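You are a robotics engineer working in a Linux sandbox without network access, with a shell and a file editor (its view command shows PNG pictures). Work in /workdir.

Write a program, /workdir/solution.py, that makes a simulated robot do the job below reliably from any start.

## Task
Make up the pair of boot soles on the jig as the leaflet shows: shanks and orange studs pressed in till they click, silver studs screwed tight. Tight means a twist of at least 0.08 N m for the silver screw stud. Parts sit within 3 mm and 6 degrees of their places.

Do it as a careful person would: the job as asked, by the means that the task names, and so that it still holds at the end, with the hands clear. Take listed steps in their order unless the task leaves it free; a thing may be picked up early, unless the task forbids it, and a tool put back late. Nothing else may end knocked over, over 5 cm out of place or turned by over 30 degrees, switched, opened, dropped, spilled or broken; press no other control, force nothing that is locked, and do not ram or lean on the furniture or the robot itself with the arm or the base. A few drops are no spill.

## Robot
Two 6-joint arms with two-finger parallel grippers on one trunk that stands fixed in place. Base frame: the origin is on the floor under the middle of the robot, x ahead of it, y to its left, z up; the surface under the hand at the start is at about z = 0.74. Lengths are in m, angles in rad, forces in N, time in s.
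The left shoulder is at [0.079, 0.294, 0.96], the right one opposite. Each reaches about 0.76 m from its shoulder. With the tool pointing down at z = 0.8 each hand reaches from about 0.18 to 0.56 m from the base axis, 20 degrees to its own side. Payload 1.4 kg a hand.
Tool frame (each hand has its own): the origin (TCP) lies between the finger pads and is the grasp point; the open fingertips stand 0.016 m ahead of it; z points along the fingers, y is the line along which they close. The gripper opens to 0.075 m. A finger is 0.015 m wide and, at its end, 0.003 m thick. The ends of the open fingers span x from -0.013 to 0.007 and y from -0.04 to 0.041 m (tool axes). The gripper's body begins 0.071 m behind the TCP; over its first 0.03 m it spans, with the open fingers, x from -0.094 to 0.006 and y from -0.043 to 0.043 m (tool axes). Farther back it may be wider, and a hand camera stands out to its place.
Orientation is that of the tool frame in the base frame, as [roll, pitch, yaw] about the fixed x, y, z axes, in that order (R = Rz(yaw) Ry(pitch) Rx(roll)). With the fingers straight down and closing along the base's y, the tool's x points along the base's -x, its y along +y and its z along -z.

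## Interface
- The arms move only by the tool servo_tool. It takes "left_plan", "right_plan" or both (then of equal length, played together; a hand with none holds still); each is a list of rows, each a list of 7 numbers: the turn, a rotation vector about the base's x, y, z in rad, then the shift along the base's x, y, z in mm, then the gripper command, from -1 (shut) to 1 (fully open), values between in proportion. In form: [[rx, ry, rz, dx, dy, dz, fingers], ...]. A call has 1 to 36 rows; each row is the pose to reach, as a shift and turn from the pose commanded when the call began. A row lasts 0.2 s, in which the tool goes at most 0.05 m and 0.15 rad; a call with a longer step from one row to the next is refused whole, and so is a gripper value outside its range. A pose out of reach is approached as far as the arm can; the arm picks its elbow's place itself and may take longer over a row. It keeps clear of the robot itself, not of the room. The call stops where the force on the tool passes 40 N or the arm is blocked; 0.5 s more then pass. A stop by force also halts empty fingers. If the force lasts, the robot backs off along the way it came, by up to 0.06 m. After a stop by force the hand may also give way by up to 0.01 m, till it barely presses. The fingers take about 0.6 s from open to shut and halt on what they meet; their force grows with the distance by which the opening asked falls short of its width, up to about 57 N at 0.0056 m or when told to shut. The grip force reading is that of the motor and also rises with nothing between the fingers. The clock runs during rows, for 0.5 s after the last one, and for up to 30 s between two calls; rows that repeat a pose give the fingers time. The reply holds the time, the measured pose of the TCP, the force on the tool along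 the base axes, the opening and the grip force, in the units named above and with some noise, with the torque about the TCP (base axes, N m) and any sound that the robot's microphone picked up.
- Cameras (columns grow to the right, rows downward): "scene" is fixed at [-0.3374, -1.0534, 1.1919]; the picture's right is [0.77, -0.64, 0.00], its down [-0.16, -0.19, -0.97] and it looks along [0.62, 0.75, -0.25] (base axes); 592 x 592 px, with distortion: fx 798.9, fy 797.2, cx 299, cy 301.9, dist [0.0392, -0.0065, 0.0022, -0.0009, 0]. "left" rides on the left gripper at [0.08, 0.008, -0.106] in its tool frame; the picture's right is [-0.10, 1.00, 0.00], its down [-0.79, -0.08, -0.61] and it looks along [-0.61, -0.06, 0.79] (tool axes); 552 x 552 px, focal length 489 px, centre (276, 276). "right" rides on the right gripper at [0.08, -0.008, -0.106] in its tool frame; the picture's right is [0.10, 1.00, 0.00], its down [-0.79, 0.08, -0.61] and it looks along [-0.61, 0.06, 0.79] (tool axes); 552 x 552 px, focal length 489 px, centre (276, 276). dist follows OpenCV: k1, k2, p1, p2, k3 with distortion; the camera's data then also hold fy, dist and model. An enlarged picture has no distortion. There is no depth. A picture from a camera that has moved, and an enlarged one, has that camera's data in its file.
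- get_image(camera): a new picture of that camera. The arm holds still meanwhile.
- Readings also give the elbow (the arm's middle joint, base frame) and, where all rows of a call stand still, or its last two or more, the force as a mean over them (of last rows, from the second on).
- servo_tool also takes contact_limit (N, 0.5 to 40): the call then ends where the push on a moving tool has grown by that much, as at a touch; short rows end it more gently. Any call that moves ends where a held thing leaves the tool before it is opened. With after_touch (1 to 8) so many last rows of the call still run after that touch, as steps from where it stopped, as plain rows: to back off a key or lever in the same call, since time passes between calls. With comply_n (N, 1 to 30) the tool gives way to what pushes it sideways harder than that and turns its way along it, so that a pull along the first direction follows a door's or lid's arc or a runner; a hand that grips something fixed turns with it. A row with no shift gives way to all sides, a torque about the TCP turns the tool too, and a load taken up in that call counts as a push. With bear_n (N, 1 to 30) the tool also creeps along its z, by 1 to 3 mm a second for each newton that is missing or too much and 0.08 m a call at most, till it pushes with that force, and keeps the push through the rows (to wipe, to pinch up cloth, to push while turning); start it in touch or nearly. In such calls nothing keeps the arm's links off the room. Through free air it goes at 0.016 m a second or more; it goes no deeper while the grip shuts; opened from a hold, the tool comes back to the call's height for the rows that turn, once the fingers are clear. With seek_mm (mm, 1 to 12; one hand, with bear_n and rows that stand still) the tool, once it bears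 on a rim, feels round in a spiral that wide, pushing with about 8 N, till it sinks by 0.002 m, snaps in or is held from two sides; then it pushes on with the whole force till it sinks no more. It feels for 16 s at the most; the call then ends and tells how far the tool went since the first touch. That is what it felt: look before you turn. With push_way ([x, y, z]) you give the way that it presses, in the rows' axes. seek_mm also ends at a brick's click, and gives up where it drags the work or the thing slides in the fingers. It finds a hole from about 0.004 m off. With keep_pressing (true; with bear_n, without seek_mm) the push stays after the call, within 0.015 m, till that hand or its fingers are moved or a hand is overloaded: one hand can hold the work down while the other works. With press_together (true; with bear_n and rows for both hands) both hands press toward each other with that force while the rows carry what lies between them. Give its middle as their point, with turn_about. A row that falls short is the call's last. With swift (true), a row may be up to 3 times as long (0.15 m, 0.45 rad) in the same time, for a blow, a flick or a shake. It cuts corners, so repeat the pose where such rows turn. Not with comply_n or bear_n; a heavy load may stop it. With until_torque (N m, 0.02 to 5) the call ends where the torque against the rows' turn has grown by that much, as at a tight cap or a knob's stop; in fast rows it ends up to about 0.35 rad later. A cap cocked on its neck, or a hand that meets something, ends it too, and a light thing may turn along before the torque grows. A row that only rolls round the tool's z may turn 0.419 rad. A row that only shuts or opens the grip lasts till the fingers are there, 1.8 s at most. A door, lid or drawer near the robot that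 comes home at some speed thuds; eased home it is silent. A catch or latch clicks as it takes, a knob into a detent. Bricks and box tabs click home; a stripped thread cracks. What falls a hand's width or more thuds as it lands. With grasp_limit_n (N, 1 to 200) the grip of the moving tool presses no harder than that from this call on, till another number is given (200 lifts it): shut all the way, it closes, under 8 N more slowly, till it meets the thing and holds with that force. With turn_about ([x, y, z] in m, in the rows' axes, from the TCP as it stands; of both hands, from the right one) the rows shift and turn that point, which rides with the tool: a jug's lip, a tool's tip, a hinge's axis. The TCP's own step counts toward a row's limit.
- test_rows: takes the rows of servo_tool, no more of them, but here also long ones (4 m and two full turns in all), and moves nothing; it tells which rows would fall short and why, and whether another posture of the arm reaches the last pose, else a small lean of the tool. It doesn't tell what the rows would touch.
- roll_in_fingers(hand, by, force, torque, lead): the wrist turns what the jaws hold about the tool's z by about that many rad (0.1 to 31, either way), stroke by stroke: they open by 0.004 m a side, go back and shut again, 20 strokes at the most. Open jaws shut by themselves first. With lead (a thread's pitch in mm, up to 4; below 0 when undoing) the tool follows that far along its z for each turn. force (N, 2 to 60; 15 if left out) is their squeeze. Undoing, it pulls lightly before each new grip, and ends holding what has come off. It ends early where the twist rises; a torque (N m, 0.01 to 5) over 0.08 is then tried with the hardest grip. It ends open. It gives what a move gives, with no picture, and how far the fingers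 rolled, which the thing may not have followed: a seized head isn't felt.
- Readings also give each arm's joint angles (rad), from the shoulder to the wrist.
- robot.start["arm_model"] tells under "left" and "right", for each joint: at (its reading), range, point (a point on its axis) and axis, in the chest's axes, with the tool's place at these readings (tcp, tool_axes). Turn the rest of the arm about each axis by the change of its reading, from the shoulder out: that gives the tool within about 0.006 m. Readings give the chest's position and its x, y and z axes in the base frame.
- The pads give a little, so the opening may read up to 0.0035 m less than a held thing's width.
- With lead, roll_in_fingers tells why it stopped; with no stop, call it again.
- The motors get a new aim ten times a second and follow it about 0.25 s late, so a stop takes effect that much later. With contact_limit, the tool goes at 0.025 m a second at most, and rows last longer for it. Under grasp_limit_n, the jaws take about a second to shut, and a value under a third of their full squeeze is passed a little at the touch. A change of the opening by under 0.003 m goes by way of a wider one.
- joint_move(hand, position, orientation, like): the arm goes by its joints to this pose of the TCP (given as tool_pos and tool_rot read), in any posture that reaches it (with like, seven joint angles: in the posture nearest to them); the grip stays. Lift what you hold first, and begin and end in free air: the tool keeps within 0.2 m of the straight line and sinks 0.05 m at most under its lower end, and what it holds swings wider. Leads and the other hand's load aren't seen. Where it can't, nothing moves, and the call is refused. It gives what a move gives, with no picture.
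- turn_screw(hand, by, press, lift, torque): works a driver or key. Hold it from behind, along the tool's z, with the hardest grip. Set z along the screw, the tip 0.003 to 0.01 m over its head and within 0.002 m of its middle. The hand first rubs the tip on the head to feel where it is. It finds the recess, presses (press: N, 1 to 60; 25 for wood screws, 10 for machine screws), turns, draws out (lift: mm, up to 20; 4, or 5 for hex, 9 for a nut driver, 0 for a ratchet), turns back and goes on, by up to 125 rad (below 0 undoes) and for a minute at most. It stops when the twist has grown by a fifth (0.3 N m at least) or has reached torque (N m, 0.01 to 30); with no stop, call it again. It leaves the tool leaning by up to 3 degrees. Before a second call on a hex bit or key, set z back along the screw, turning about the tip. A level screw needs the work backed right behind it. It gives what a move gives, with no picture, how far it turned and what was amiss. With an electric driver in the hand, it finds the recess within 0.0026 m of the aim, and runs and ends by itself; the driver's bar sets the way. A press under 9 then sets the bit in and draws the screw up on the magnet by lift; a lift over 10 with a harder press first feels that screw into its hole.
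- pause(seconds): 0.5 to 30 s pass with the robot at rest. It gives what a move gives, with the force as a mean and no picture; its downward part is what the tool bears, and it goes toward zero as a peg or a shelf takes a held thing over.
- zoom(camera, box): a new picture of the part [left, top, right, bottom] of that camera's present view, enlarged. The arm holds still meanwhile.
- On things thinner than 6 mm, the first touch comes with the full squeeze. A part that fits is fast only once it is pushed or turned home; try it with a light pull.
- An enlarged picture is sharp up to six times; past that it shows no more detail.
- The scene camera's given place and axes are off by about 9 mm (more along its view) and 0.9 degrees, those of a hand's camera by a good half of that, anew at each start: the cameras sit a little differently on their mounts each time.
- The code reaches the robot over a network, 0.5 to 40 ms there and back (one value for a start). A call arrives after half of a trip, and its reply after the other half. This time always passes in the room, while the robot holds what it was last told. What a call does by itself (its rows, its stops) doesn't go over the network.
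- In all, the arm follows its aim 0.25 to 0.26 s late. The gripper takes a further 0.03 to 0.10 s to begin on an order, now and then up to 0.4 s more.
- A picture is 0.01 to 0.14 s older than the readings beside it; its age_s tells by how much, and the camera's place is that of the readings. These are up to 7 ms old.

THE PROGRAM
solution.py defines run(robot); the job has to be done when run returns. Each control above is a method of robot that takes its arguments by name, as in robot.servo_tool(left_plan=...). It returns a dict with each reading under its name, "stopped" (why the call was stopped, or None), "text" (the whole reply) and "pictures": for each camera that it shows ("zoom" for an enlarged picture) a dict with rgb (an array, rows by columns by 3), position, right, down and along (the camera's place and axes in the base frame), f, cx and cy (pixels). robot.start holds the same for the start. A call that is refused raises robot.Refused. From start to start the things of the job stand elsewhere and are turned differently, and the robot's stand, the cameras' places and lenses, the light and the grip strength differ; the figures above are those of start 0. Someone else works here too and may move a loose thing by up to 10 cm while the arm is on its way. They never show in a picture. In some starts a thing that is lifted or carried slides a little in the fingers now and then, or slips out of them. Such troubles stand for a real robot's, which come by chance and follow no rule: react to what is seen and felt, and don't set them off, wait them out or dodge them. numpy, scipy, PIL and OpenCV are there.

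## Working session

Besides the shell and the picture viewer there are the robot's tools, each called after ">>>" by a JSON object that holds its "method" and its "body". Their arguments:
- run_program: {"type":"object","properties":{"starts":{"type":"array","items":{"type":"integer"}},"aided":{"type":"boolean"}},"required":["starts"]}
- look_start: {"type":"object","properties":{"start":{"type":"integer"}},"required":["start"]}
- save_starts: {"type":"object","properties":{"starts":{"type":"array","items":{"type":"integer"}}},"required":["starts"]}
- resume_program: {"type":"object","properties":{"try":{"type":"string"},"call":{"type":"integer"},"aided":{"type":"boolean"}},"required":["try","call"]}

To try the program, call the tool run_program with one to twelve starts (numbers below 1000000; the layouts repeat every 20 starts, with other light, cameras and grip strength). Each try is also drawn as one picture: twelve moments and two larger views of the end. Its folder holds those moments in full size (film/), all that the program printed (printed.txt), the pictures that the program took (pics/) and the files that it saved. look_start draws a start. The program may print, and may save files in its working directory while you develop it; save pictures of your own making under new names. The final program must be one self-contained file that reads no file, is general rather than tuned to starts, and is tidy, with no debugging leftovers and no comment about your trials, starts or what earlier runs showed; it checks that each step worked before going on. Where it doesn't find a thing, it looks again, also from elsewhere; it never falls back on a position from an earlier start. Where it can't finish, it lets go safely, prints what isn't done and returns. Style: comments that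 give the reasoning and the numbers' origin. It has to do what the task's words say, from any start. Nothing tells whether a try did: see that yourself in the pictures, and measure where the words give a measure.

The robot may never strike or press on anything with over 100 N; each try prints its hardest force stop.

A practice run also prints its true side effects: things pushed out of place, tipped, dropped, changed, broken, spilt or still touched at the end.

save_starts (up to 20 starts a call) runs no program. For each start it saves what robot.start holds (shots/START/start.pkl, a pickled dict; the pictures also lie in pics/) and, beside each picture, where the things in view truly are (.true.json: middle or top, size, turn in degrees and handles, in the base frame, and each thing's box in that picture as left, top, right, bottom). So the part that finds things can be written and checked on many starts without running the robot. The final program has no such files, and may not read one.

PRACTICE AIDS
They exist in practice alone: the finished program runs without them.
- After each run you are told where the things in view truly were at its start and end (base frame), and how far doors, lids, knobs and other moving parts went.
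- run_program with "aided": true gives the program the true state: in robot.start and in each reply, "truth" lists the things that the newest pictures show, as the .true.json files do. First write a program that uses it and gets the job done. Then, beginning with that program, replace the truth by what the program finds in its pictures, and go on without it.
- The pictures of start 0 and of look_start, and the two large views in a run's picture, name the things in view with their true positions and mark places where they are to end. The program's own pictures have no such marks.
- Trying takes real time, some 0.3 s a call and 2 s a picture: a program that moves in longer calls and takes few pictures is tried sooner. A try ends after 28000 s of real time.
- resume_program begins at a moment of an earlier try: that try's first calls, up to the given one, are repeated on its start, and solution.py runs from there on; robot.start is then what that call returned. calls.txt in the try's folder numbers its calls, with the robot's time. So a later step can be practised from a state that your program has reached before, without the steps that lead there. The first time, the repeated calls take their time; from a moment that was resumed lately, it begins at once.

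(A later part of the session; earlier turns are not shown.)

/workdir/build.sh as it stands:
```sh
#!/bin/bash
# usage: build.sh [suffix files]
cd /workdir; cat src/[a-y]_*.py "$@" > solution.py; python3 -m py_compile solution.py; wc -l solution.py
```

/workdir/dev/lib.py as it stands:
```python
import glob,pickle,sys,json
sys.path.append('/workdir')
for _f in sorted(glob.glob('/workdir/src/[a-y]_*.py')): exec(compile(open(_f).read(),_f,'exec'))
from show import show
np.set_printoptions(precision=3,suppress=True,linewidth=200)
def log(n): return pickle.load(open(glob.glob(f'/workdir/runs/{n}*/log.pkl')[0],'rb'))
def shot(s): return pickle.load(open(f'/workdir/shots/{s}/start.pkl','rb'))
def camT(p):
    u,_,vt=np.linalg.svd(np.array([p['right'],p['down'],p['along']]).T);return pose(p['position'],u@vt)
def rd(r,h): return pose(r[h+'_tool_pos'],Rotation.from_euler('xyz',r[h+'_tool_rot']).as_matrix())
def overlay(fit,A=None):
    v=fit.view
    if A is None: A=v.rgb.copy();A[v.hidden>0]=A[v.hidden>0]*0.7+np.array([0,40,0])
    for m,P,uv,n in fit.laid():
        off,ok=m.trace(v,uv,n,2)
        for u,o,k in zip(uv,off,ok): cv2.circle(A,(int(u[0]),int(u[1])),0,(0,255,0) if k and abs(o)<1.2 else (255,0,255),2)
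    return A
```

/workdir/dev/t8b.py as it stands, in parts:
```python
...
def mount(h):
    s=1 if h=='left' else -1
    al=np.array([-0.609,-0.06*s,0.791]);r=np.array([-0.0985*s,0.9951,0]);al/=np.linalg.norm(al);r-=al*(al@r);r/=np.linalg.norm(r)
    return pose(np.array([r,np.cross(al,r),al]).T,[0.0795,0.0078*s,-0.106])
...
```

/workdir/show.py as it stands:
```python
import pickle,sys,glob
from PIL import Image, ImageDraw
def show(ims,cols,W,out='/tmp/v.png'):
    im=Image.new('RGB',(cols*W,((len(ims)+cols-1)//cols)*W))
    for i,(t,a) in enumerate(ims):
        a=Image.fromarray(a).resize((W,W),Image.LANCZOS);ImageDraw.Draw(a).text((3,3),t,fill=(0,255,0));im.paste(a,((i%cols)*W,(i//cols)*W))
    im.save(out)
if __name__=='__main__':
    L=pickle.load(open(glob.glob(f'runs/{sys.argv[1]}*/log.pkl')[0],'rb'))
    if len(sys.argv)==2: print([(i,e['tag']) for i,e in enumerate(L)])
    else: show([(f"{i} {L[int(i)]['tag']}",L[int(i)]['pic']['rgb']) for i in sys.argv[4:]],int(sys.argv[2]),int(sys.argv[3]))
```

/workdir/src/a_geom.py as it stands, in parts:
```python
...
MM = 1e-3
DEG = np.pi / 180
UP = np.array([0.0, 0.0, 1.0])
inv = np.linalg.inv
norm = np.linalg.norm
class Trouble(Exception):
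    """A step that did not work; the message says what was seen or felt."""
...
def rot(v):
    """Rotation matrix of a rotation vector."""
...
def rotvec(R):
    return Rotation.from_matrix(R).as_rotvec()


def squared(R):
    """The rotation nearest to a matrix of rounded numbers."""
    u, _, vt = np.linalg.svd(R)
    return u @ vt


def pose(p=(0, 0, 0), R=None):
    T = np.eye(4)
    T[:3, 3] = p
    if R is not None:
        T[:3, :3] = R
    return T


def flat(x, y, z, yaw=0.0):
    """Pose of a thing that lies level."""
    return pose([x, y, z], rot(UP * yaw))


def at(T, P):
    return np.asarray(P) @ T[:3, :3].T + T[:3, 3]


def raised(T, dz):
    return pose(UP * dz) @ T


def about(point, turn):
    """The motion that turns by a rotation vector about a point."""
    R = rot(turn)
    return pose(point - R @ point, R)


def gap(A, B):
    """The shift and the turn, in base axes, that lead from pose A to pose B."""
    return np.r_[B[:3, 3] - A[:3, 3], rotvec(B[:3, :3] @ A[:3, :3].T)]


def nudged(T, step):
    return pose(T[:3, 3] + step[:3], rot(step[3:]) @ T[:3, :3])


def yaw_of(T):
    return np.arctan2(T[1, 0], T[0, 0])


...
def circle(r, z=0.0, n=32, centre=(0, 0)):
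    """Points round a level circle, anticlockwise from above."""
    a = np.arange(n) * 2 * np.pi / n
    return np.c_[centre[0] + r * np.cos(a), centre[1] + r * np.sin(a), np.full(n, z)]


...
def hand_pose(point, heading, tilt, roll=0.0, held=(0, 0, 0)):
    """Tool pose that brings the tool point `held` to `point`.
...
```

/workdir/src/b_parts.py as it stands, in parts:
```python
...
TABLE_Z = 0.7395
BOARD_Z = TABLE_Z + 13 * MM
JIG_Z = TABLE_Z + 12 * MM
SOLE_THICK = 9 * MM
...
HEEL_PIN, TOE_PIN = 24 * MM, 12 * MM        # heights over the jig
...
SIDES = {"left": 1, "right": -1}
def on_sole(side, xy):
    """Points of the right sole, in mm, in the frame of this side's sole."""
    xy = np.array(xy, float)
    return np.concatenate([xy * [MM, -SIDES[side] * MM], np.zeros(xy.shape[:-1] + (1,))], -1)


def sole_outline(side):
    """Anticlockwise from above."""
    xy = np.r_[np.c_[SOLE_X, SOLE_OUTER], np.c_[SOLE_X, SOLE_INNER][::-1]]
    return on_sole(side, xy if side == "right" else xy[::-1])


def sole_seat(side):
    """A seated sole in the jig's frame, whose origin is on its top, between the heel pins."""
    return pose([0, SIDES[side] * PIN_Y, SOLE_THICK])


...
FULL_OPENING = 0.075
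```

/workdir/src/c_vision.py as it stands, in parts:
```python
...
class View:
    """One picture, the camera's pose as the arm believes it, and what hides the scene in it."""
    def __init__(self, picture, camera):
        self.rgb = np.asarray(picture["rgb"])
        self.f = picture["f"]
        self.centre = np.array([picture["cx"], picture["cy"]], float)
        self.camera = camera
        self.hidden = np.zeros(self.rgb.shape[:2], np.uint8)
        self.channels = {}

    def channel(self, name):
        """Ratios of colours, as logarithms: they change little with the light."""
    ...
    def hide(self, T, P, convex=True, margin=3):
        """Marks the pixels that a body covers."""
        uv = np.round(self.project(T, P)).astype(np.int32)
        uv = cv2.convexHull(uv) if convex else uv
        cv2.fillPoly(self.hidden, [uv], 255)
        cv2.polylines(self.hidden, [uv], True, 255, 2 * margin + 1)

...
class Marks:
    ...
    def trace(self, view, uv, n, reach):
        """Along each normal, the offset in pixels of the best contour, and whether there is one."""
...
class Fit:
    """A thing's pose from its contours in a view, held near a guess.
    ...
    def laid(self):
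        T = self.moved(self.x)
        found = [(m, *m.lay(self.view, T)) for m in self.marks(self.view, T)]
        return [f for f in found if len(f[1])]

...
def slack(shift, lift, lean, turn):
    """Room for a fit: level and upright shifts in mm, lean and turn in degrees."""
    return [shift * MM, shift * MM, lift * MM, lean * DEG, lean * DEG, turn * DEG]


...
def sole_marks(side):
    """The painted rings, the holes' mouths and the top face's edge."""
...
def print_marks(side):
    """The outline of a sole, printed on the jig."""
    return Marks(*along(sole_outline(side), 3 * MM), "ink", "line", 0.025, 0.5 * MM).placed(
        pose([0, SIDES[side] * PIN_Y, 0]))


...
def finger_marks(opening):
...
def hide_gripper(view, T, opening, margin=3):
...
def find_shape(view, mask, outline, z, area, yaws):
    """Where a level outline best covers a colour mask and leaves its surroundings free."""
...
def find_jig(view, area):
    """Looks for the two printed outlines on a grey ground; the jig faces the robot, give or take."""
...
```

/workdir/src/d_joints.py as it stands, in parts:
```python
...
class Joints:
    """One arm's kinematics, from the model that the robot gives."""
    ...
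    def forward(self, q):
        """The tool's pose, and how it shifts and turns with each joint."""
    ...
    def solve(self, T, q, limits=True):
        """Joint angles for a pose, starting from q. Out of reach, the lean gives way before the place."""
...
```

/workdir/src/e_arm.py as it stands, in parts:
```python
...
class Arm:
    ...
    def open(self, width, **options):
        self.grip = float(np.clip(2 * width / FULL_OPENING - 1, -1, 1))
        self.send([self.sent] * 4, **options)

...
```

```bash
cd /workdir/dev; cat > t16.py <<'E'
from lib import *
D=pickle.load(open(glob.glob('/workdir/runs/010*/d.pkl')[0],'rb'))
d=shot(8);K=Joints(d['arm_model']['right'],pose([0,0,0.96]))
np.set_printoptions(precision=1,suppress=True,linewidth=200,formatter={'float':lambda x:'%5.1f'%x})
pq=None
for name,ax,s,C,r0,r,T,sh,q,F in D[:48]:
    qc=K.solve(C,q,False);qr=K.solve(r0,q,False)
    if pq is not None: print(name,ax,'%3d'%s,'dcmd',(qc-pc)*1e3,'dq',(qr-pq)*1e3,'lag',(qc-qr)*1e3,qr[2].round(2))
    pq,pc=qr,qc
for st in(0,3):
  D=pickle.load(open(f'/workdir/runs/009_start{st}/d.pkl','rb'))
  for b in range(6):
    B=D[b*30:b*30+30];qc=np.array([x[2] for x in B]);qr=np.array([x[3] for x in B]);dq=np.diff(qr,axis=0);lag=(qc-qr)[1:]
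    print(st,B[0][0],b,' | '.join('%5.1f %5.1f (%3.1f)'%(lag[dq[:,j]>1.5e-3,j].mean()*1e3,lag[dq[:,j]<-1.5e-3,j].mean()*1e3,np.r_[lag[dq[:,j]>1.5e-3,j]-lag[dq[:,j]>1.5e-3,j].mean(),lag[dq[:,j]<-1.5e-3,j]-lag[dq[:,j]<-1.5e-3,j].mean()].std()*1e3) for j in range(6)))
E
python3 t16.py
```

```text
toe 1   0 dcmd [ -5.0  -6.8  13.2  -6.4  -3.4  -3.7] dq [ -3.1  -0.9   3.7  -2.8  -4.3  -2.2] lag [ -2.2   5.1   1.1  -0.6   0.3  -1.5] 0.98
toe 1  -1 dcmd [ -1.7  -2.2   4.3  -2.1  -1.1  -1.2] dq [ -1.4  -1.6  10.6  -5.1   0.4   0.4] lag [ -2.5   4.4  -5.3   2.4  -1.3  -3.1] 1.0
toe 1  -2 dcmd [ -1.7  -2.2   4.3  -2.1  -1.1  -1.2] dq [ -1.3   1.2   1.8  -1.1  -0.8  -0.9] lag [ -2.9   1.0  -2.8   1.4  -1.6  -3.4] 1.0
toe 1  -3 dcmd [ -1.7  -2.2   4.2  -2.0  -1.1  -1.2] dq [ -0.7   0.3  -0.6   0.3  -0.4  -0.5] lag [ -3.9  -1.6   2.0  -1.0  -2.3  -4.1] 1.0
toe 1  -4 dcmd [ -1.7  -2.2   4.2  -2.0  -1.1  -1.2] dq [ -3.0  -1.1   6.9  -4.8  -0.6  -0.7] lag [ -2.6  -2.6  -0.7   1.8  -2.8  -4.6] 1.0
toe 1  -3 dcmd [  1.7   2.2  -4.2   2.0   1.1   1.2] dq [  0.8   1.2  -1.9   0.7   0.6   0.6] lag [ -1.8  -1.7  -2.9   3.1  -2.2  -4.0] 1.0
toe 1  -2 dcmd [  1.7   2.2  -4.2   2.0   1.1   1.2] dq [  0.0   0.0  -0.0   0.0   0.0  -0.0] lag [ -0.1   0.5  -7.2   5.2  -1.0  -2.8] 1.0
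toe 1  -1 dcmd [  1.7   2.2  -4.3   2.1   1.1   1.2] dq [  0.7   0.3  -4.2   2.9  -0.9  -0.9] lag [  0.9   2.4  -7.3   4.4   1.0  -0.6] 1.0
toe 1   0 dcmd [  1.7   2.2  -4.3   2.1   1.1   1.2] dq [  1.5   1.8  -6.4   2.6   1.0   1.1] lag [  1.1   2.9  -5.2   3.8   1.1  -0.5] 0.99
toe 1   1 dcmd [  1.7   2.3  -4.4   2.1   1.1   1.2] dq [  0.6  -2.1   0.1  -2.0  -1.0  -1.0] lag [  2.2   7.3  -9.7   7.9   3.3   1.7] 0.99
toe 1   2 dcmd [  1.7   2.3  -4.4   2.1   1.1   1.2] dq [  0.8  -0.1   0.2  -0.1   0.6   0.6] lag [  3.0   9.7 -14.3  10.1   3.9   2.4] 0.99
toe 1   3 dcmd [  1.7   2.3  -4.4   2.1   1.1   1.2] dq [  1.2   1.5  -4.6   3.1  -0.5  -0.6] lag [  3.5  10.4 -14.1   9.2   5.6   4.2] 0.99
toe 1   4 dcmd [  1.7   2.3  -4.5   2.2   1.1   1.2] dq [  1.7   3.3 -11.5   7.2   1.2   1.2] lag [  3.4   9.4  -7.1   4.1   5.5   4.1] 0.97
toe 1   2 dcmd [ -3.3  -4.6   8.9  -4.3  -2.3  -2.4] dq [ -1.0   2.0  -3.4   1.4   0.7   0.7] lag [  1.1   2.8   5.2  -1.6   2.6   1.0] 0.97
toe 1   0 dcmd [ -3.3  -4.5   8.8  -4.2  -2.3  -2.4] dq [ -1.6  -1.9   9.4  -4.5  -1.0  -1.1] lag [ -0.7   0.2   4.7  -1.3   1.3  -0.3] 0.98
toe 0   3 dcmd [ -2.3  15.1 -29.3  14.1  -1.5  -1.7] dq [ -2.1   5.2 -17.8   7.6  -0.1  -0.0] lag [ -0.9  10.2  -6.8   5.2  -0.1  -2.0] 0.96
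toe 0   0 dcmd [  2.3 -15.1  29.3 -14.1   1.5   1.7] dq [  2.0  -1.4  18.0  -6.6   1.4   1.4] lag [ -0.6  -3.6   4.4  -2.3  -0.0  -1.7] 0.98
toe 0  -1 dcmd [  0.8  -4.9   9.5  -4.6   0.5   0.6] dq [  0.6  -0.6  11.7  -7.1  -0.9  -1.1] lag [ -0.4  -7.9   2.3   0.1   1.4  -0.1] 0.99
toe 0  -2 dcmd [  0.8  -4.9   9.4  -4.5   0.5   0.6] dq [  0.5  -2.2   8.9  -3.6   0.4   0.3] lag [ -0.2 -10.5   2.8  -0.8   1.6   0.1] 1.0
toe 0  -3 dcmd [  0.8  -4.8   9.3  -4.5   0.5   0.6] dq [ -0.4  -6.3  12.8  -4.5  -0.3  -0.3] lag [  1.0  -9.0  -0.8  -0.8   2.4   1.0] 1.01
toe 0  -4 dcmd [  0.8  -4.8   9.2  -4.4   0.5   0.6] dq [  0.8  -8.6  16.9  -8.4   0.5   0.6] lag [  1.0  -5.2  -8.5   3.2   2.4   1.0] 1.03
toe 0  -3 dcmd [ -0.8   4.8  -9.2   4.4  -0.5  -0.6] dq [  0.0   0.0   0.0   0.0   0.0   0.0] lag [  0.2  -0.4 -17.7   7.6   1.9   0.4] 1.03
toe 0  -2 dcmd [ -0.8   4.8  -9.3   4.5  -0.5  -0.6] dq [ -0.9   1.1  -9.6   6.5  -0.6  -0.7] lag [  0.4   3.3 -17.4   5.6   2.0   0.5] 1.02
toe 0  -1 dcmd [ -0.8   4.9  -9.4   4.5  -0.5  -0.6] dq [ -0.5   1.8 -13.0   3.2   1.0   1.2] lag [  0.1   6.5 -13.8   6.9   0.5  -1.2] 1.01
toe 0   0 dcmd [ -0.8   4.9  -9.5   4.6  -0.5  -0.6] dq [ -0.8   0.3  -6.6   2.3  -0.6  -0.6] lag [  0.1  11.1 -16.8   9.2   0.5  -1.2] 1.0
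toe 0   1 dcmd [ -0.8   5.0  -9.6   4.7  -0.5  -0.6] dq [ -0.0   6.7 -19.0   9.3  -0.0   0.0] lag [ -0.6   9.4  -7.4   4.5   0.0  -1.7] 0.98
toe 0   2 dcmd [ -0.8   5.0  -9.8   4.7  -0.5  -0.6] dq [ -0.4   2.8  -6.8   2.0  -0.3  -0.3] lag [ -0.9  11.6 -10.4   7.3  -0.2  -2.0] 0.98
toe 0   3 dcmd [ -0.8   5.1  -9.9   4.8  -0.5  -0.6] dq [  0.2   5.5 -11.3   5.9   0.1   0.1] lag [ -1.8  11.3  -9.0   6.2  -0.8  -2.7] 0.97
toe 0   4 dcmd [ -0.8   5.2 -10.0   4.9  -0.5  -0.5] dq [ -1.3   6.9 -10.9   4.0  -0.9  -1.0] lag [ -1.3   9.6  -8.1   7.0  -0.4  -2.3] 0.95
toe 0   2 dcmd [  1.5 -10.3  19.9  -9.6   1.0   1.1] dq [  0.7  -1.6  15.3  -5.8   0.6   0.5] lag [ -0.5   0.8  -3.5   3.2   0.1  -1.6] 0.97
toe 0   0 dcmd [  1.5 -10.0  19.4  -9.4   1.0   1.1] dq [  0.9  -2.3  20.2 -10.9   0.7   0.6] lag [  0.1  -6.9  -4.3   4.7   0.5  -1.1] 0.99
toe 2   3 dcmd [  0.0  -7.2 -10.5  17.7   0.0   0.0] dq [ -0.5  -3.8  -5.4  13.2  -0.3  -0.4] lag [  0.7 -10.3  -9.4   9.3   0.8  -0.7] 0.98
toe 2   0 dcmd [ -0.0   7.2  10.5 -17.7  -0.0  -0.0] dq [  1.2   1.1  -1.7  -6.4   0.8   1.0] lag [ -0.6  -4.3   2.8  -2.0  -0.0  -1.7] 0.98
toe 2  -1 dcmd [ -0.0   2.5   3.3  -5.8  -0.0  -0.0] dq [ -0.5  -2.7   9.9  -9.2  -0.4  -0.4] lag [ -0.1   0.9  -3.7   1.4   0.4  -1.3] 0.99
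toe 2  -2 dcmd [ -0.0   2.6   3.2  -5.8  -0.0  -0.0] dq [  0.5   1.9  -3.9   1.0   0.4   0.4] lag [ -0.6   1.5   3.4  -5.4  -0.0  -1.7] 0.99
toe 2  -3 dcmd [  0.0   2.6   3.1  -5.7   0.0   0.0] dq [ -1.4  -0.8   3.6  -8.7  -1.0  -1.0] lag [  0.8   4.9   3.0  -2.4   1.0  -0.7] 0.99
toe 2  -4 dcmd [  0.0   2.7   3.0  -5.7   0.0  -0.0] dq [  1.3   2.7   5.9  -6.6   0.9   0.9] lag [ -0.4   4.9   0.1  -1.5   0.1  -1.6] 1.0
toe 2  -3 dcmd [ -0.0  -2.7  -3.0   5.7  -0.0  -0.0] dq [ -0.7   0.3  -2.2   1.9  -0.5  -0.5] lag [  0.3   1.9  -0.8   2.3   0.6  -1.1] 1.0
toe 2  -2 dcmd [  0.0  -2.6  -3.1   5.7   0.0   0.0] dq [  0.6  -0.2  -0.2   2.5   0.4   0.4] lag [ -0.3  -0.4  -3.6   5.6   0.2  -1.5] 1.0
toe 2  -1 dcmd [ -0.0  -2.6  -3.2   5.8  -0.0  -0.0] dq [  0.3   2.2 -16.3  12.0   0.2   0.3] lag [ -0.6  -5.2   9.4  -0.7   0.0  -1.7] 0.98
toe 2   0 dcmd [  0.0  -2.5  -3.3   5.8   0.0   0.0] dq [ -0.1  -1.0   1.7   1.3  -0.1  -0.1] lag [ -0.5  -6.7   4.4   3.8   0.1  -1.6] 0.98
toe 2   1 dcmd [  0.0  -2.4  -3.4   5.9   0.0   0.0] dq [  0.4  -0.8  -0.3   3.1   0.3   0.3] lag [ -0.9  -8.3   1.3   6.5  -0.2  -1.9] 0.98
toe 2   2 dcmd [  0.0  -2.4  -3.5   5.9   0.0   0.0] dq [ -0.6  -1.6   0.0   6.6  -0.4  -0.5] lag [ -0.2  -9.1  -2.2   5.8   0.2  -1.4] 0.98
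toe 2   3 dcmd [  0.0  -2.3  -3.6   5.9   0.0   0.0] dq [  0.5  -4.0   2.0   2.0   0.4   0.4] lag [ -0.8  -7.5  -7.8   9.8  -0.2  -1.8] 0.98
toe 2   4 dcmd [  0.0  -2.3  -3.7   6.0   0.0   0.0] dq [ -0.3   0.5  -4.4   8.9  -1.5  -1.7] lag [ -0.5 -10.2  -7.2   6.9   1.3  -0.1] 0.98
toe 2   2 dcmd [ -0.0   4.6   7.3 -11.9  -0.0  -0.0] dq [ -0.5  -0.8   2.1  -3.4   1.0   1.1] lag [ -0.0  -4.8  -2.0  -1.7   0.3  -1.2] 0.98
toe 2   0 dcmd [ -0.0   4.8   6.9 -11.8  -0.0   0.0] dq [  0.0   1.4  -2.2  -7.3  -0.0   0.1] lag [ -0.0  -1.4   7.1  -6.1   0.4  -1.3] 0.98
0 right 0  -0.2  -2.9 (1.5) |   0.7  -9.4 (4.1) |  -3.6   3.4 (6.2) |  -2.5   2.3 (4.7) |  -0.0  -3.4 (2.7) |   2.6  -3.6 (2.0)
0 right 1  -1.5  -3.4 (1.3) |   3.6  -4.7 (4.2) |   2.0  -1.0 (3.7) |   4.4  -1.3 (4.7) |   2.8  -5.9 (3.1) |   1.3  -2.4 (2.1)
0 right 2   1.0  -1.3 (1.5) |   2.8  -6.0 (4.5) |  -2.5   0.6 (5.8) |  -0.9  -0.9 (4.3) |   1.5  -4.7 (3.8) |   2.5  -0.7 (2.3)
0 left 3   2.0  -1.2 (1.5) |   3.0  -2.1 (6.3) |  -7.8  -6.3 (7.1) |   5.4   3.0 (5.4) |   0.8  -2.5 (2.8) |   2.4  -1.4 (2.6)
0 left 4   2.2   0.2 (1.5) |   4.4  -5.9 (3.6) |  -1.6  -2.9 (3.9) |   2.0  -1.0 (4.5) |   4.5  -3.9 (3.3) |   2.9  -2.0 (2.5)
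0 left 5   1.7  -0.7 (1.4) |   2.2   0.3 (4.5) |  -5.7  -5.8 (6.7) |   3.3   1.6 (5.4) |   3.8  -2.8 (2.0) |   2.1  -2.5 (2.3)
3 right 0   1.6  -0.4 (1.5) |   3.6  -5.2 (6.0) |  -3.7   0.9 (8.7) |  -0.7   1.1 (6.7) |   3.9  -3.9 (2.3) |   3.8  -1.7 (2.0)
3 right 1   1.2  -0.0 (1.8) |   4.3  -0.6 (2.9) |  -1.5  -2.9 (5.6) |   0.1   0.3 (4.7) |   7.4  -3.4 (2.6) |   3.4  -0.3 (2.9)
3 right 2   1.4  -2.1 (1.1) |   7.3  -6.2 (3.6) |  -6.8  -0.6 (8.1) |   1.0   2.0 (6.5) |   2.3  -5.1 (3.1) |   2.3  -1.0 (2.7)
3 left 3   1.9  -0.2 (1.6) |   7.6  -2.5 (3.5) | -12.4  -6.1 (7.7) |   7.4   5.4 (7.4) |   1.7  -1.2 (3.3) |   3.8  -1.9 (2.2)
3 left 4   1.4   0.7 (1.7) |   5.2  -5.2 (3.7) |  -3.1  -8.3 (4.3) |   7.5   2.3 (3.7) |   3.7  -0.4 (2.7) |   1.7  -2.2 (2.0)
3 left 5   1.1  -1.4 (1.9) |   3.7   0.4 (4.6) |  -7.7  -6.7 (5.5) |   3.9   6.1 (4.4) |   2.3  -1.6 (3.9) |   2.7  -2.3 (2.1)
```

```bash
cd /workdir; cat > src/e_arm.py <<'E'
def camera_pose(picture):
    return pose(picture["position"], squared(np.array([picture[k] for k in ("right", "down", "along")]).T))


class Arm:
    """One arm with its camera. `read` is the tool's pose as the motors tell it, T as it truly is."""

    # What the readings do not show, and how large it may be: an offset in each joint, the droop
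    # of the three pitch joints at full reach, and a lean of the whole arm.
    ERROR_SPREAD = np.array([1.5, 1.5, 1.5, 2, 2.5, 2.5, 1, 1, 1, 1, 1.5]) * DEG
    # The first joint has some 3 mm of play and the others stick. Coming down at this slant, always
    # outward and round the same way, leaves every joint in the same state at each arrival.
    SLANT = 0.3
    TRAVEL_Z = TABLE_Z + 0.085      # of the TCP: fingers and load clear the pins by 25 mm or more

    def __init__(self, robot, side):
        start = robot.start
        self.robot, self.side, self.sign = robot, side, SIDES[side]
        chest = pose(start["chest position"], squared(np.transpose(start["chest axes"])))
        self.joints = Joints(start["arm_model"][side], chest)
        self.errors = np.zeros(len(self.ERROR_SPREAD))
        self.note(start)
        self.sent, self.grip = self.read, 1.0
        self.mount = inv(self.read) @ camera_pose(start["pictures"][side])

    def note(self, reply):
        self.reply = reply
        self.opening = reply[self.side + "_grip_width"]
        self.read = pose(reply[self.side + "_tool_pos"],
                         Rotation.from_euler("xyz", reply[self.side + "_tool_rot"]).as_matrix())
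        self.q = self.joints.solve(self.read, np.array(reply[self.side + "_joint angles"])[Joints.USED], False)

    @property
    def T(self):
        return self.truly(self.q, self.errors)

    def truly(self, q, errors):
        lever = -self.joints.forward(q)[1][2, 1:4] / 0.4
        T = self.joints.place(q + errors[:6] + np.r_[0, errors[6:9] * lever, 0, 0])
        return about(self.joints.points[0], [*errors[9:], 0]) @ T

    def angles(self, T):
        """The joint readings at which the tool truly has this pose, or comes nearest to it."""
        q = self.joints.solve(T, self.joints.home)
        for _ in range(2):
            q = self.joints.solve(nudged(T, gap(self.truly(q, self.errors), self.joints.place(q))), q)
        return q

    def aim(self, T):
        return self.joints.place(self.angles(T))

    def bearing(self, point):
        """The heading from the shoulder to a point."""
        x, y, _ = point - self.joints.points[0]
        return np.arctan2(y, x)

    def over(self, T, height):
        """The pose on the slanted way down to T."""
        way = rot(UP * self.bearing(T[:3, 3])) @ [-self.SLANT, self.sign * self.SLANT, 1]
        return pose(way * height) @ T

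    def send(self, poses, **options):
        """Plays commanded poses, one a row, and returns why the call stopped early, if it did."""
        for first in range(0, len(poses), 36):
            part = poses[first:first + 36]
            steps = [gap(self.sent, T) for T in part]
            rows = [[float(x) for x in (*s[3:], *s[:3] / MM, self.grip)] for s in steps]
            self.note(self.robot.servo_tool(**{self.side + "_plan": rows}, **options))
            self.sent = part[-1]
            if self.reply["stopped"]:
                self.sent = self.read
                return self.reply["stopped"]

    def line(self, start, end, pace):
        """Commanded poses along a straight line, eased at both ends and all within reach."""
        way = gap(start, end)
        n = int(1.5 * max(norm(way[:3]) / pace, norm(way[3:]) / 0.11)) + 1
        poses, q = [], self.q
        for t in np.arange(1, n) / n:
            q = self.joints.solve(nudged(start, way * t * t * (3 - 2 * t)), q)
            poses.append(self.joints.place(q))
        return poses + [end]

    def go(self, T):
        """Up, across and down the slant to T, to within the few millimetres that the arm trails."""
        def high(T):
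            return raised(T, max(0, self.TRAVEL_Z - T[2, 3]))
        lead = self.over(T, 25 * MM)
        stops = [(lead, 20 * MM), (T, 8 * MM)]
        if norm(gap(self.T, lead)[:2]) > 20 * MM:
            stops = [(high(self.T), 20 * MM), (high(lead), 40 * MM)] + stops
        poses = [self.sent]
        for stop, pace in stops:
            poses += self.line(poses[-1], self.aim(stop), pace)
        stopped = self.send(poses[1:] + poses[-1:] * 2)
        if stopped:
            raise Trouble(f"the {self.side} arm was stopped on its way: {stopped}")

    def step(self, way, pace=4 * MM, **options):
        """Moves on by this shift and turn. The command keeps the lead that it has over the tool."""
        end = self.joints.place(self.joints.solve(nudged(self.sent, way), self.q))
        return self.send(self.line(self.sent, end, pace) + [end] * 2, **options)

    def settle(self, T, within=1 * MM, tries=4):
        """Steps until the readings say that the tool is at T."""
        for _ in range(tries):
            way = gap(self.T, T)
            if norm(way[:3]) < within:
                break
            self.step(way)

    def lift(self, height):
        """Straight up; the arm trails a rising command by up to 8 mm more than a sinking one."""
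        return self.step(np.r_[UP * (height + 8 * MM), 0, 0, 0], 8 * MM)

    def open(self, width, **options):
        self.grip = float(np.clip(2 * width / FULL_OPENING - 1, -1, 1))
        self.send([self.sent] * 4, **options)

    def look(self):
        picture = self.robot.get_image(camera=self.side)["pictures"][self.side]
        view = View(picture, self.T @ self.mount)
        hide_gripper(view, self.T, self.opening)
        return view

    def find_mount(self, view):
        """The camera's pose on the gripper, from the outline of the fingers in its picture."""
        bare, marks = View(view.picture, self.mount), finger_marks(self.opening)
        # The camera may sit 15 mm and a degree off its drawn place.
        fit = Fit(bare, lambda *_: [marks], np.eye(4), slack(6, 8, 0.35, 0.35), self.mount[:3, 3], search=48)
        return inv(fit.T) @ self.mount if fit.share > 0.7 else None

    def calibrate(self, sightings):
        """Finds the arm's errors from sightings (thing, its z, joint readings, its pose in the camera's
        frame): a thing lies level, and in one place from wherever it is seen."""
        n, things = len(self.errors), sorted({s[0] for s in sightings})
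        spread = np.array([0.8 * MM, 0.8 * MM, 0.4 * MM, 0.2 * DEG, 0.2 * DEG, 0.2 * DEG])
        first = {k: self.truly(q, self.errors) @ self.mount @ seen for k, _, q, seen in sightings}

        def misses(x):
            places = dict(zip(things, x[n:].reshape(-1, 3)))
            return np.concatenate([x[:n] / self.ERROR_SPREAD] + [
                gap(flat(*places[k][:2], z, places[k][2]), self.truly(q, x[:n]) @ self.mount @ seen) / spread
                for k, z, q, seen in sightings])
        x = np.concatenate([self.errors] + [[*first[k][:2, 3], yaw_of(first[k])] for k in things])
        x = least_squares(misses, x, loss="soft_l1", f_scale=3, xtol=1e-4, ftol=1e-4).x
        self.errors = x[:n]


E
python3 - <<'E'
s=open('/workdir/src/c_vision.py').read()
s=s.replace('''        self.rgb = np.asarray(picture["rgb"])
''','''        self.picture, self.rgb = picture, np.asarray(picture["rgb"])
''')
open('/workdir/src/c_vision.py','w').write(s)
E
cat > src/f_work.py <<'E'
# ---------------------------------------------------------------- the work

CORNER = np.array([7, 0, 16]) * MM      # the fingertips' lowest point when the tool leans forward
MIDDLE = np.array([50, 0, 0]) * MM      # of a sole, and of the jig, in their own frames
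BENCH = ((0.25, 0.8), (-0.65, 0.65))    # the part of the bench that the arms can reach


def good(fit, count=100, share=0.7):
    return fit.count >= count and fit.share >= share


class Worker:
    """One arm, which makes up the sole on its side, and what it has found out."""

    def __init__(self, robot, side):
        self.arm, self.side, self.sign = Arm(robot, side), side, SIDES[side]
        self.marks = sole_marks(side)
        self.jig = self.sole = None

    def park(self):
        self.arm.go(hand_pose(np.array([0.3, self.sign * 0.36, TABLE_Z + 0.22]), 0, 0))

    def search(self, what, spot, sideways):
        """Looks down at the bench from one place after another, until spot(view) finds the thing."""
        for x, tilt in ((0.41, 0), (0.33, -5), (0.5, 12)):
            for y in sideways:
                self.arm.go(hand_pose(np.array([x, self.sign * y, TABLE_Z + 0.17]), 0, tilt * DEG))
                view = self.arm.look()
                found = spot(view)
                if found is not None:
                    return found
        raise Trouble(f"the {self.side} hand did not find {what}")

    def spot_jig(self, view):
        marks = [print_marks(side) for side in SIDES]
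        fits = [Fit(view, lambda *_: marks, T, slack(15, 12, 4, 4), MIDDLE, 28) for T in find_jig(view, BENCH)]
        fit = max(fits, key=lambda f: f.count)
        return fit if good(fit, 200) else None

    def spot_sole(self, view):
        _, T = find_shape(view, view.channel("blue") > 0.35, sole_outline(self.side), BOARD_Z + SOLE_THICK,
                          BENCH, np.arange(-90, 90, 4) * DEG)
        fit = Fit(view, self.marks, T, slack(15, 12, 4, 4), MIDDLE, 28)
        return fit if good(fit, 300) else None

    def survey(self):
        """Finds the jig and the sole, and from several views of them the errors of camera and arm."""
        arm, sightings, mounts = self.arm, [], []

        def keep(thing, z, fit):
            sightings.append((thing, z, arm.q, inv(fit.view.camera) @ fit.T @ pose(MIDDLE)))
            mounts.append(arm.find_mount(fit.view))

        def place(thing):
            _, _, q, seen = [s for s in sightings if s[0] == thing][0]
            return arm.truly(q, arm.errors) @ arm.mount @ seen @ pose(-MIDDLE)

        def look_round(thing, z, marks, views):
            for point, heading, tilt in views:
                T = place(thing)
                arm.go(hand_pose(at(T, np.array(point) * MM), yaw_of(T) + heading * DEG, tilt * DEG))
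                fit = Fit(arm.look(), marks, T, slack(8, 8, 2, 2), MIDDLE, 40)
                if good(fit):
                    keep(thing, z, fit)

        s, prints = self.sign, [print_marks(side) for side in SIDES]
        keep("jig", JIG_Z, self.search("the jig", self.spot_jig, (0.04, 0.14, -0.04)))
        look_round("jig", JIG_Z, lambda *_: prints, [((0, s * 50, 100), -s * 85, 15), ((100, s * 50, 75), -s * 25, 43)])
        keep("sole", BOARD_Z + SOLE_THICK, self.search("its sole", self.spot_sole, (0.4, 0.3, 0.5)))
        look_round("sole", BOARD_Z + SOLE_THICK, self.marks, [((40, 0, 50), 0, 42)])
        mounts = [m for m in mounts if m is not None]
        if len(sightings) < 4 or not mounts:
            raise Trouble(f"the {self.side} camera did not see enough to calibrate its arm")
        arm.mount = nudged(arm.mount, np.median([gap(arm.mount, m) for m in mounts], axis=0))
        arm.calibrate(sightings)
        self.jig, self.sole = place("jig"), place("sole")

    # ---- soles

    def sole_grip(self, sole):
        """At the waist, whose sides are parallel but run 3 degrees askew; leaning so as to reach the jig."""
        point = at(sole, on_sole(self.side, (34, -3.8)) - UP * (SOLE_THICK - 1.5 * MM))
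        return hand_pose(point, yaw_of(sole) + self.sign * 3 * DEG, 28 * DEG, held=CORNER)

    def take_sole(self):
        arm = self.arm
        arm.open(FULL_OPENING)
        arm.go(arm.over(self.sole_grip(self.sole), 18 * MM))
        fit = Fit(arm.look(), self.marks, self.sole, slack(4, 2, 1, 2), MIDDLE, 20)
        if not good(fit):
            raise Trouble("sole moved")
        grip = self.sole_grip(fit.T)
        arm.settle(arm.over(grip, 5 * MM), tries=1)
        arm.settle(grip, tries=3)
        held = inv(arm.T) @ fit.T
        arm.open(0)
        arm.lift(25 * MM)
        fit = Fit(arm.look(), self.marks, arm.T @ held, slack(3, 2, 3, 4), MIDDLE, 24)
        return inv(arm.T) @ fit.T

    def see_sole_over_jig(self, held, others):
        arm = self.arm
        view = arm.look()
        sole = Fit(view, self.marks, arm.T @ held, slack(3, 2, 3, 3), MIDDLE, 20)
        for T in (sole.T, raised(sole.T, -SOLE_THICK)):
            view.hide(T, sole_outline(self.side), convex=False)
        for side in others:
            for z in (0, -SOLE_THICK):
                view.hide(raised(self.jig @ sole_seat(side), z), sole_outline(side), convex=False, margin=6)
        prints = [print_marks(side) for side in SIDES]
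        jig = Fit(view, lambda *_: prints, self.jig, slack(2, 1, 0.5, 0.5), MIDDLE, 10)
        return inv(arm.T) @ sole.T, jig.T

    def seat_sole(self, held, others):
        arm = self.arm
        jig = self.jig

        def tool(height):
            return raised(jig @ sole_seat(self.side), height) @ inv(held)
        arm.go(arm.over(tool(HEEL_PIN), 14 * MM))
        held, jig = self.see_sole_over_jig(held, others)
        arm.step(gap(arm.T, arm.over(tool(HEEL_PIN), 3 * MM)))
        held, jig = self.see_sole_over_jig(held, others)
        arm.step(gap(arm.T, tool(TOE_PIN + 4 * MM)), 2 * MM)
        held, jig = self.see_sole_over_jig(held, others)
        arm.step(gap(arm.T, tool(-1 * MM)), 2 * MM)
        held, jig = self.see_sole_over_jig(held, others)
        arm.open(62 * MM)
        arm.lift(30 * MM)
        self.sole = Fit(arm.look(), self.marks, jig @ sole_seat(self.side), slack(3, 2, 2, 2), MIDDLE, 20).T


E
cat > dev/harness.py <<'E'

# ======================= development harness =======================
import pickle as _pk, os as _os, time as _tm, sys as _sys, traceback as _tb
np.set_printoptions(precision=1,suppress=True,linewidth=220,formatter={'float':lambda x:'%.1f'%x})
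_F=open('dev.txt','w',buffering=1)
def LOG(*a): print(*a,file=_F)
def mmdeg(g): return np.r_[g[:3]*1e3,g[3:]/DEG]
class Rob:
    def __init__(s,r,n=0): s.r=r;s.n=n;s.pics=0;s.start=r.start;s.Refused=r.Refused;s.truth=r.start.get('truth')
    def __getattr__(s,k):
        f=getattr(s.r,k)
        def g(**kw):
            s.n+=1;t0=_tm.time();out=f(**kw)
            if 'truth' in out: s.truth=out['truth']
            if 'pictures' in out and out['pictures']: s.pics+=1
            fr=_sys._getframe(1);st=[]
            while fr and len(st)<4: st.append(fr.f_code.co_name);fr=fr.f_back
            h='left' if 'left_plan' in kw or kw.get('hand')=='left' or kw.get('camera')=='left' else 'right'
            opt={a:b for a,b in kw.items() if not a.endswith('_plan')}
            if k in('get_image','zoom'): LOG(f'#{s.n} pic {s.pics} {h}',st[1:3]);return out
            known=('_tool_','_ft_','_grip','_joint a','_elbow','chest','truth','text','pictures','time_s','stopped','joints allow')
            extra={a:b for a,b in out.items() if not any(x in a for x in known)}
            rows=kw.get(h+'_plan')
            LOG(f'#{s.n} t={out.get("time_s")} {k if k!="servo_tool" else ""} {h}',"<".join(st[1:]),opt or '',(len(rows),np.array(rows[-1][3:6])) if rows else '','->',np.array(out[h+'_tool_pos'])*1e3,'F',out[h+'_ft_force'],'M',out[h+'_ft_torque'],'w',out[h+'_grip_width'],out[h+'_gripper_force'],out['stopped'] or '',extra or '','%.1fs'%(_tm.time()-t0))
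            odd=[l for l in out['text'].split('\n') if not any(l.startswith(p) for p in('left_','right_','time_s','chest','left joints','right joints','truth'))]
            if odd: LOG('   TEXT',odd)
            return out
        return g
ROB=None
_fit0=Fit.__init__;_ov={}
def _fit(self,view,marks,guess,*a,**k):
    _fit0(self,view,marks,guess,*a,**k)
    who=_sys._getframe(1).f_code.co_name
    if who=='find_mount': LOG('   mount',round(self.share,2),mmdeg(self.x));return
    LOG('   fit',who,'share %.2f n %d'%(self.share,self.count),'x',mmdeg(self.x),'doubt',mmdeg(self.doubt),'T',self.T[:3,3]*1e3,rotvec(self.T[:3,:3])/DEG)
    if _ov.get('n')!=ROB.pics: _ov.update(n=ROB.pics,A=cv2.resize(view.rgb,None,fx=2,fy=2,interpolation=cv2.INTER_CUBIC))
    A=_ov['A']
    for m,P,uv,n in self.laid():
        off,ok=m.trace(view,uv,n,2)
        for u,o,kk in zip(uv,off,ok): cv2.circle(A,(int(u[0]*2),int(u[1]*2)),0,(0,255,0) if kk and abs(o)<1.2 else (255,0,255),2)
    cv2.imwrite('o%03d.jpg'%ROB.pics,A[...,::-1],[1,85])
Fit.__init__=_fit
_look0=Arm.look
def _look(self,*a,**k):
    v=_look0(self,*a,**k)
    _pk.dump(dict(pic=v.picture,camera=v.camera,T=self.T,q=self.q,opening=self.opening,side=self.side,truth=ROB.truth),open('v%03d.pkl'%ROB.pics,'wb'))
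    return v
Arm.look=_look
def checkpoint(name,state):
    class P(_pk.Pickler):
        def persistent_id(s,o): return 'rob' if o is ROB else None
    st={k:(type(w).__name__,{a:b for a,b in vars(w).items() if a not in('arm','marks')},{a:b for a,b in vars(w.arm).items() if a not in('joints','reply')},vars(w.arm.joints)) for k,w in state.items()}
    P(open(f'ck_{name}.pkl','wb')).dump(st);LOG('CHECKPOINT',name,ROB.n)
def restore(path):
    class U(_pk.Unpickler):
        def persistent_load(s,i): return ROB
    out={}
    for k,(c,w,a,j) in U(open(path,'rb')).load().items():
        W=Worker.__new__(Worker);W.__dict__.update(w);W.marks=sole_marks(W.side)
        W.arm=Arm.__new__(Arm);W.arm.__dict__.update(a);W.arm.joints=Joints.__new__(Joints);W.arm.joints.__dict__.update(j);out[k]=W
    return out
E
cat > dev/e6.py <<'E'
def run(robot):
    global ROB
    ROB=Rob(robot)
    W={s:Worker(ROB,s) for s in SIDES}
    W['left'].park()
    done=[]
    for s in('right','left'):
        w=W[s];w.survey();LOG('errors',w.arm.errors/DEG,'mount',w.arm.mount[:3,3]*1e3,'jig',w.jig[:3,3]*1e3,rotvec(w.jig[:3,:3])/DEG,'sole',w.sole[:3,3]*1e3,rotvec(w.sole[:3,:3])/DEG)
        checkpoint('survey_'+s,W)
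        held=w.take_sole();w.seat_sole(held,done);done.append(s);w.park()
        checkpoint('sole_'+s,W)
E
./build.sh dev/harness.py dev/e6.py
```

```text
848 solution.py
```

>>> {"method": "run_program", "body": {"starts": [0]}}

```text
start 0: the program ran to its end; ended at 143 s after 65 calls; force stops 0; side effects: none; picture: runs/011_start0/film.png
truly, at the start (base frame, m): left boot sole middle [0.575, 0.362, 0.757], turned -92.0 degrees; right boot sole middle [0.552, -0.437, 0.757], turned -84.0 degrees; yellow clamp bar middle [0.645, -0.313, 0.758], turned -86.0 degrees; black shank middle [0.616, 0.234, 0.754], turned 0.0 degrees; orange stud middle [0.521, 0.209, 0.756], turned -90.0 degrees; orange stud middle [0.52, 0.259, 0.756], turned -90.0 degrees; orange stud middle [0.566, 0.209, 0.756], turned -90.0 degrees; orange stud middle [0.565, 0.259, 0.756], turned -90.0 degrees; silver screw stud middle [0.476, 0.208, 0.757], turned -90.0 degrees; silver screw stud middle [0.475, 0.258, 0.757], turned -90.0 degrees; black shank middle [0.584, -0.306, 0.754], turned 4.0 degrees; orange stud middle [0.488, -0.288, 0.756], turned -86.0 degrees; orange stud middle [0.491, -0.337, 0.756], turned -86.0 degrees; orange stud middle [0.533, -0.285, 0.756], turned -86.0 degrees; orange stud middle [0.536, -0.335, 0.756], turned -86.0 degrees; silver screw stud middle [0.443, -0.29, 0.757], turned -86.0 degrees
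truly, at the end (base frame, m): left boot sole middle [0.577, 0.065, 0.774], turned -93.0 degrees; right boot sole middle [0.567, -0.039, 0.756], turned -90.0 degrees; yellow clamp bar middle [0.645, -0.313, 0.758], turned -86.0 degrees; black shank middle [0.616, 0.234, 0.754], turned 0.0 degrees; orange stud middle [0.521, 0.209, 0.756], turned -90.0 degrees; orange stud middle [0.52, 0.259, 0.756], turned -90.0 degrees; orange stud middle [0.566, 0.209, 0.756], turned -90.0 degrees; orange stud middle [0.565, 0.259, 0.756], turned -90.0 degrees; silver screw stud middle [0.476, 0.208, 0.757], turned -90.0 degrees; silver screw stud middle [0.475, 0.258, 0.757], turned -90.0 degrees; black shank middle [0.584, -0.306, 0.754], turned 4.0 degrees; orange stud middle [0.488, -0.288, 0.756], turned -86.0 degrees; orange stud middle [0.491, -0.337, 0.756], turned -86.0 degrees; orange stud middle [0.533, -0.285, 0.756], turned -86.0 degrees; orange stud middle [0.536, -0.335, 0.756], turned -86.0 degrees; silver screw stud middle [0.443, -0.29, 0.757], turned -86.0 degrees
```

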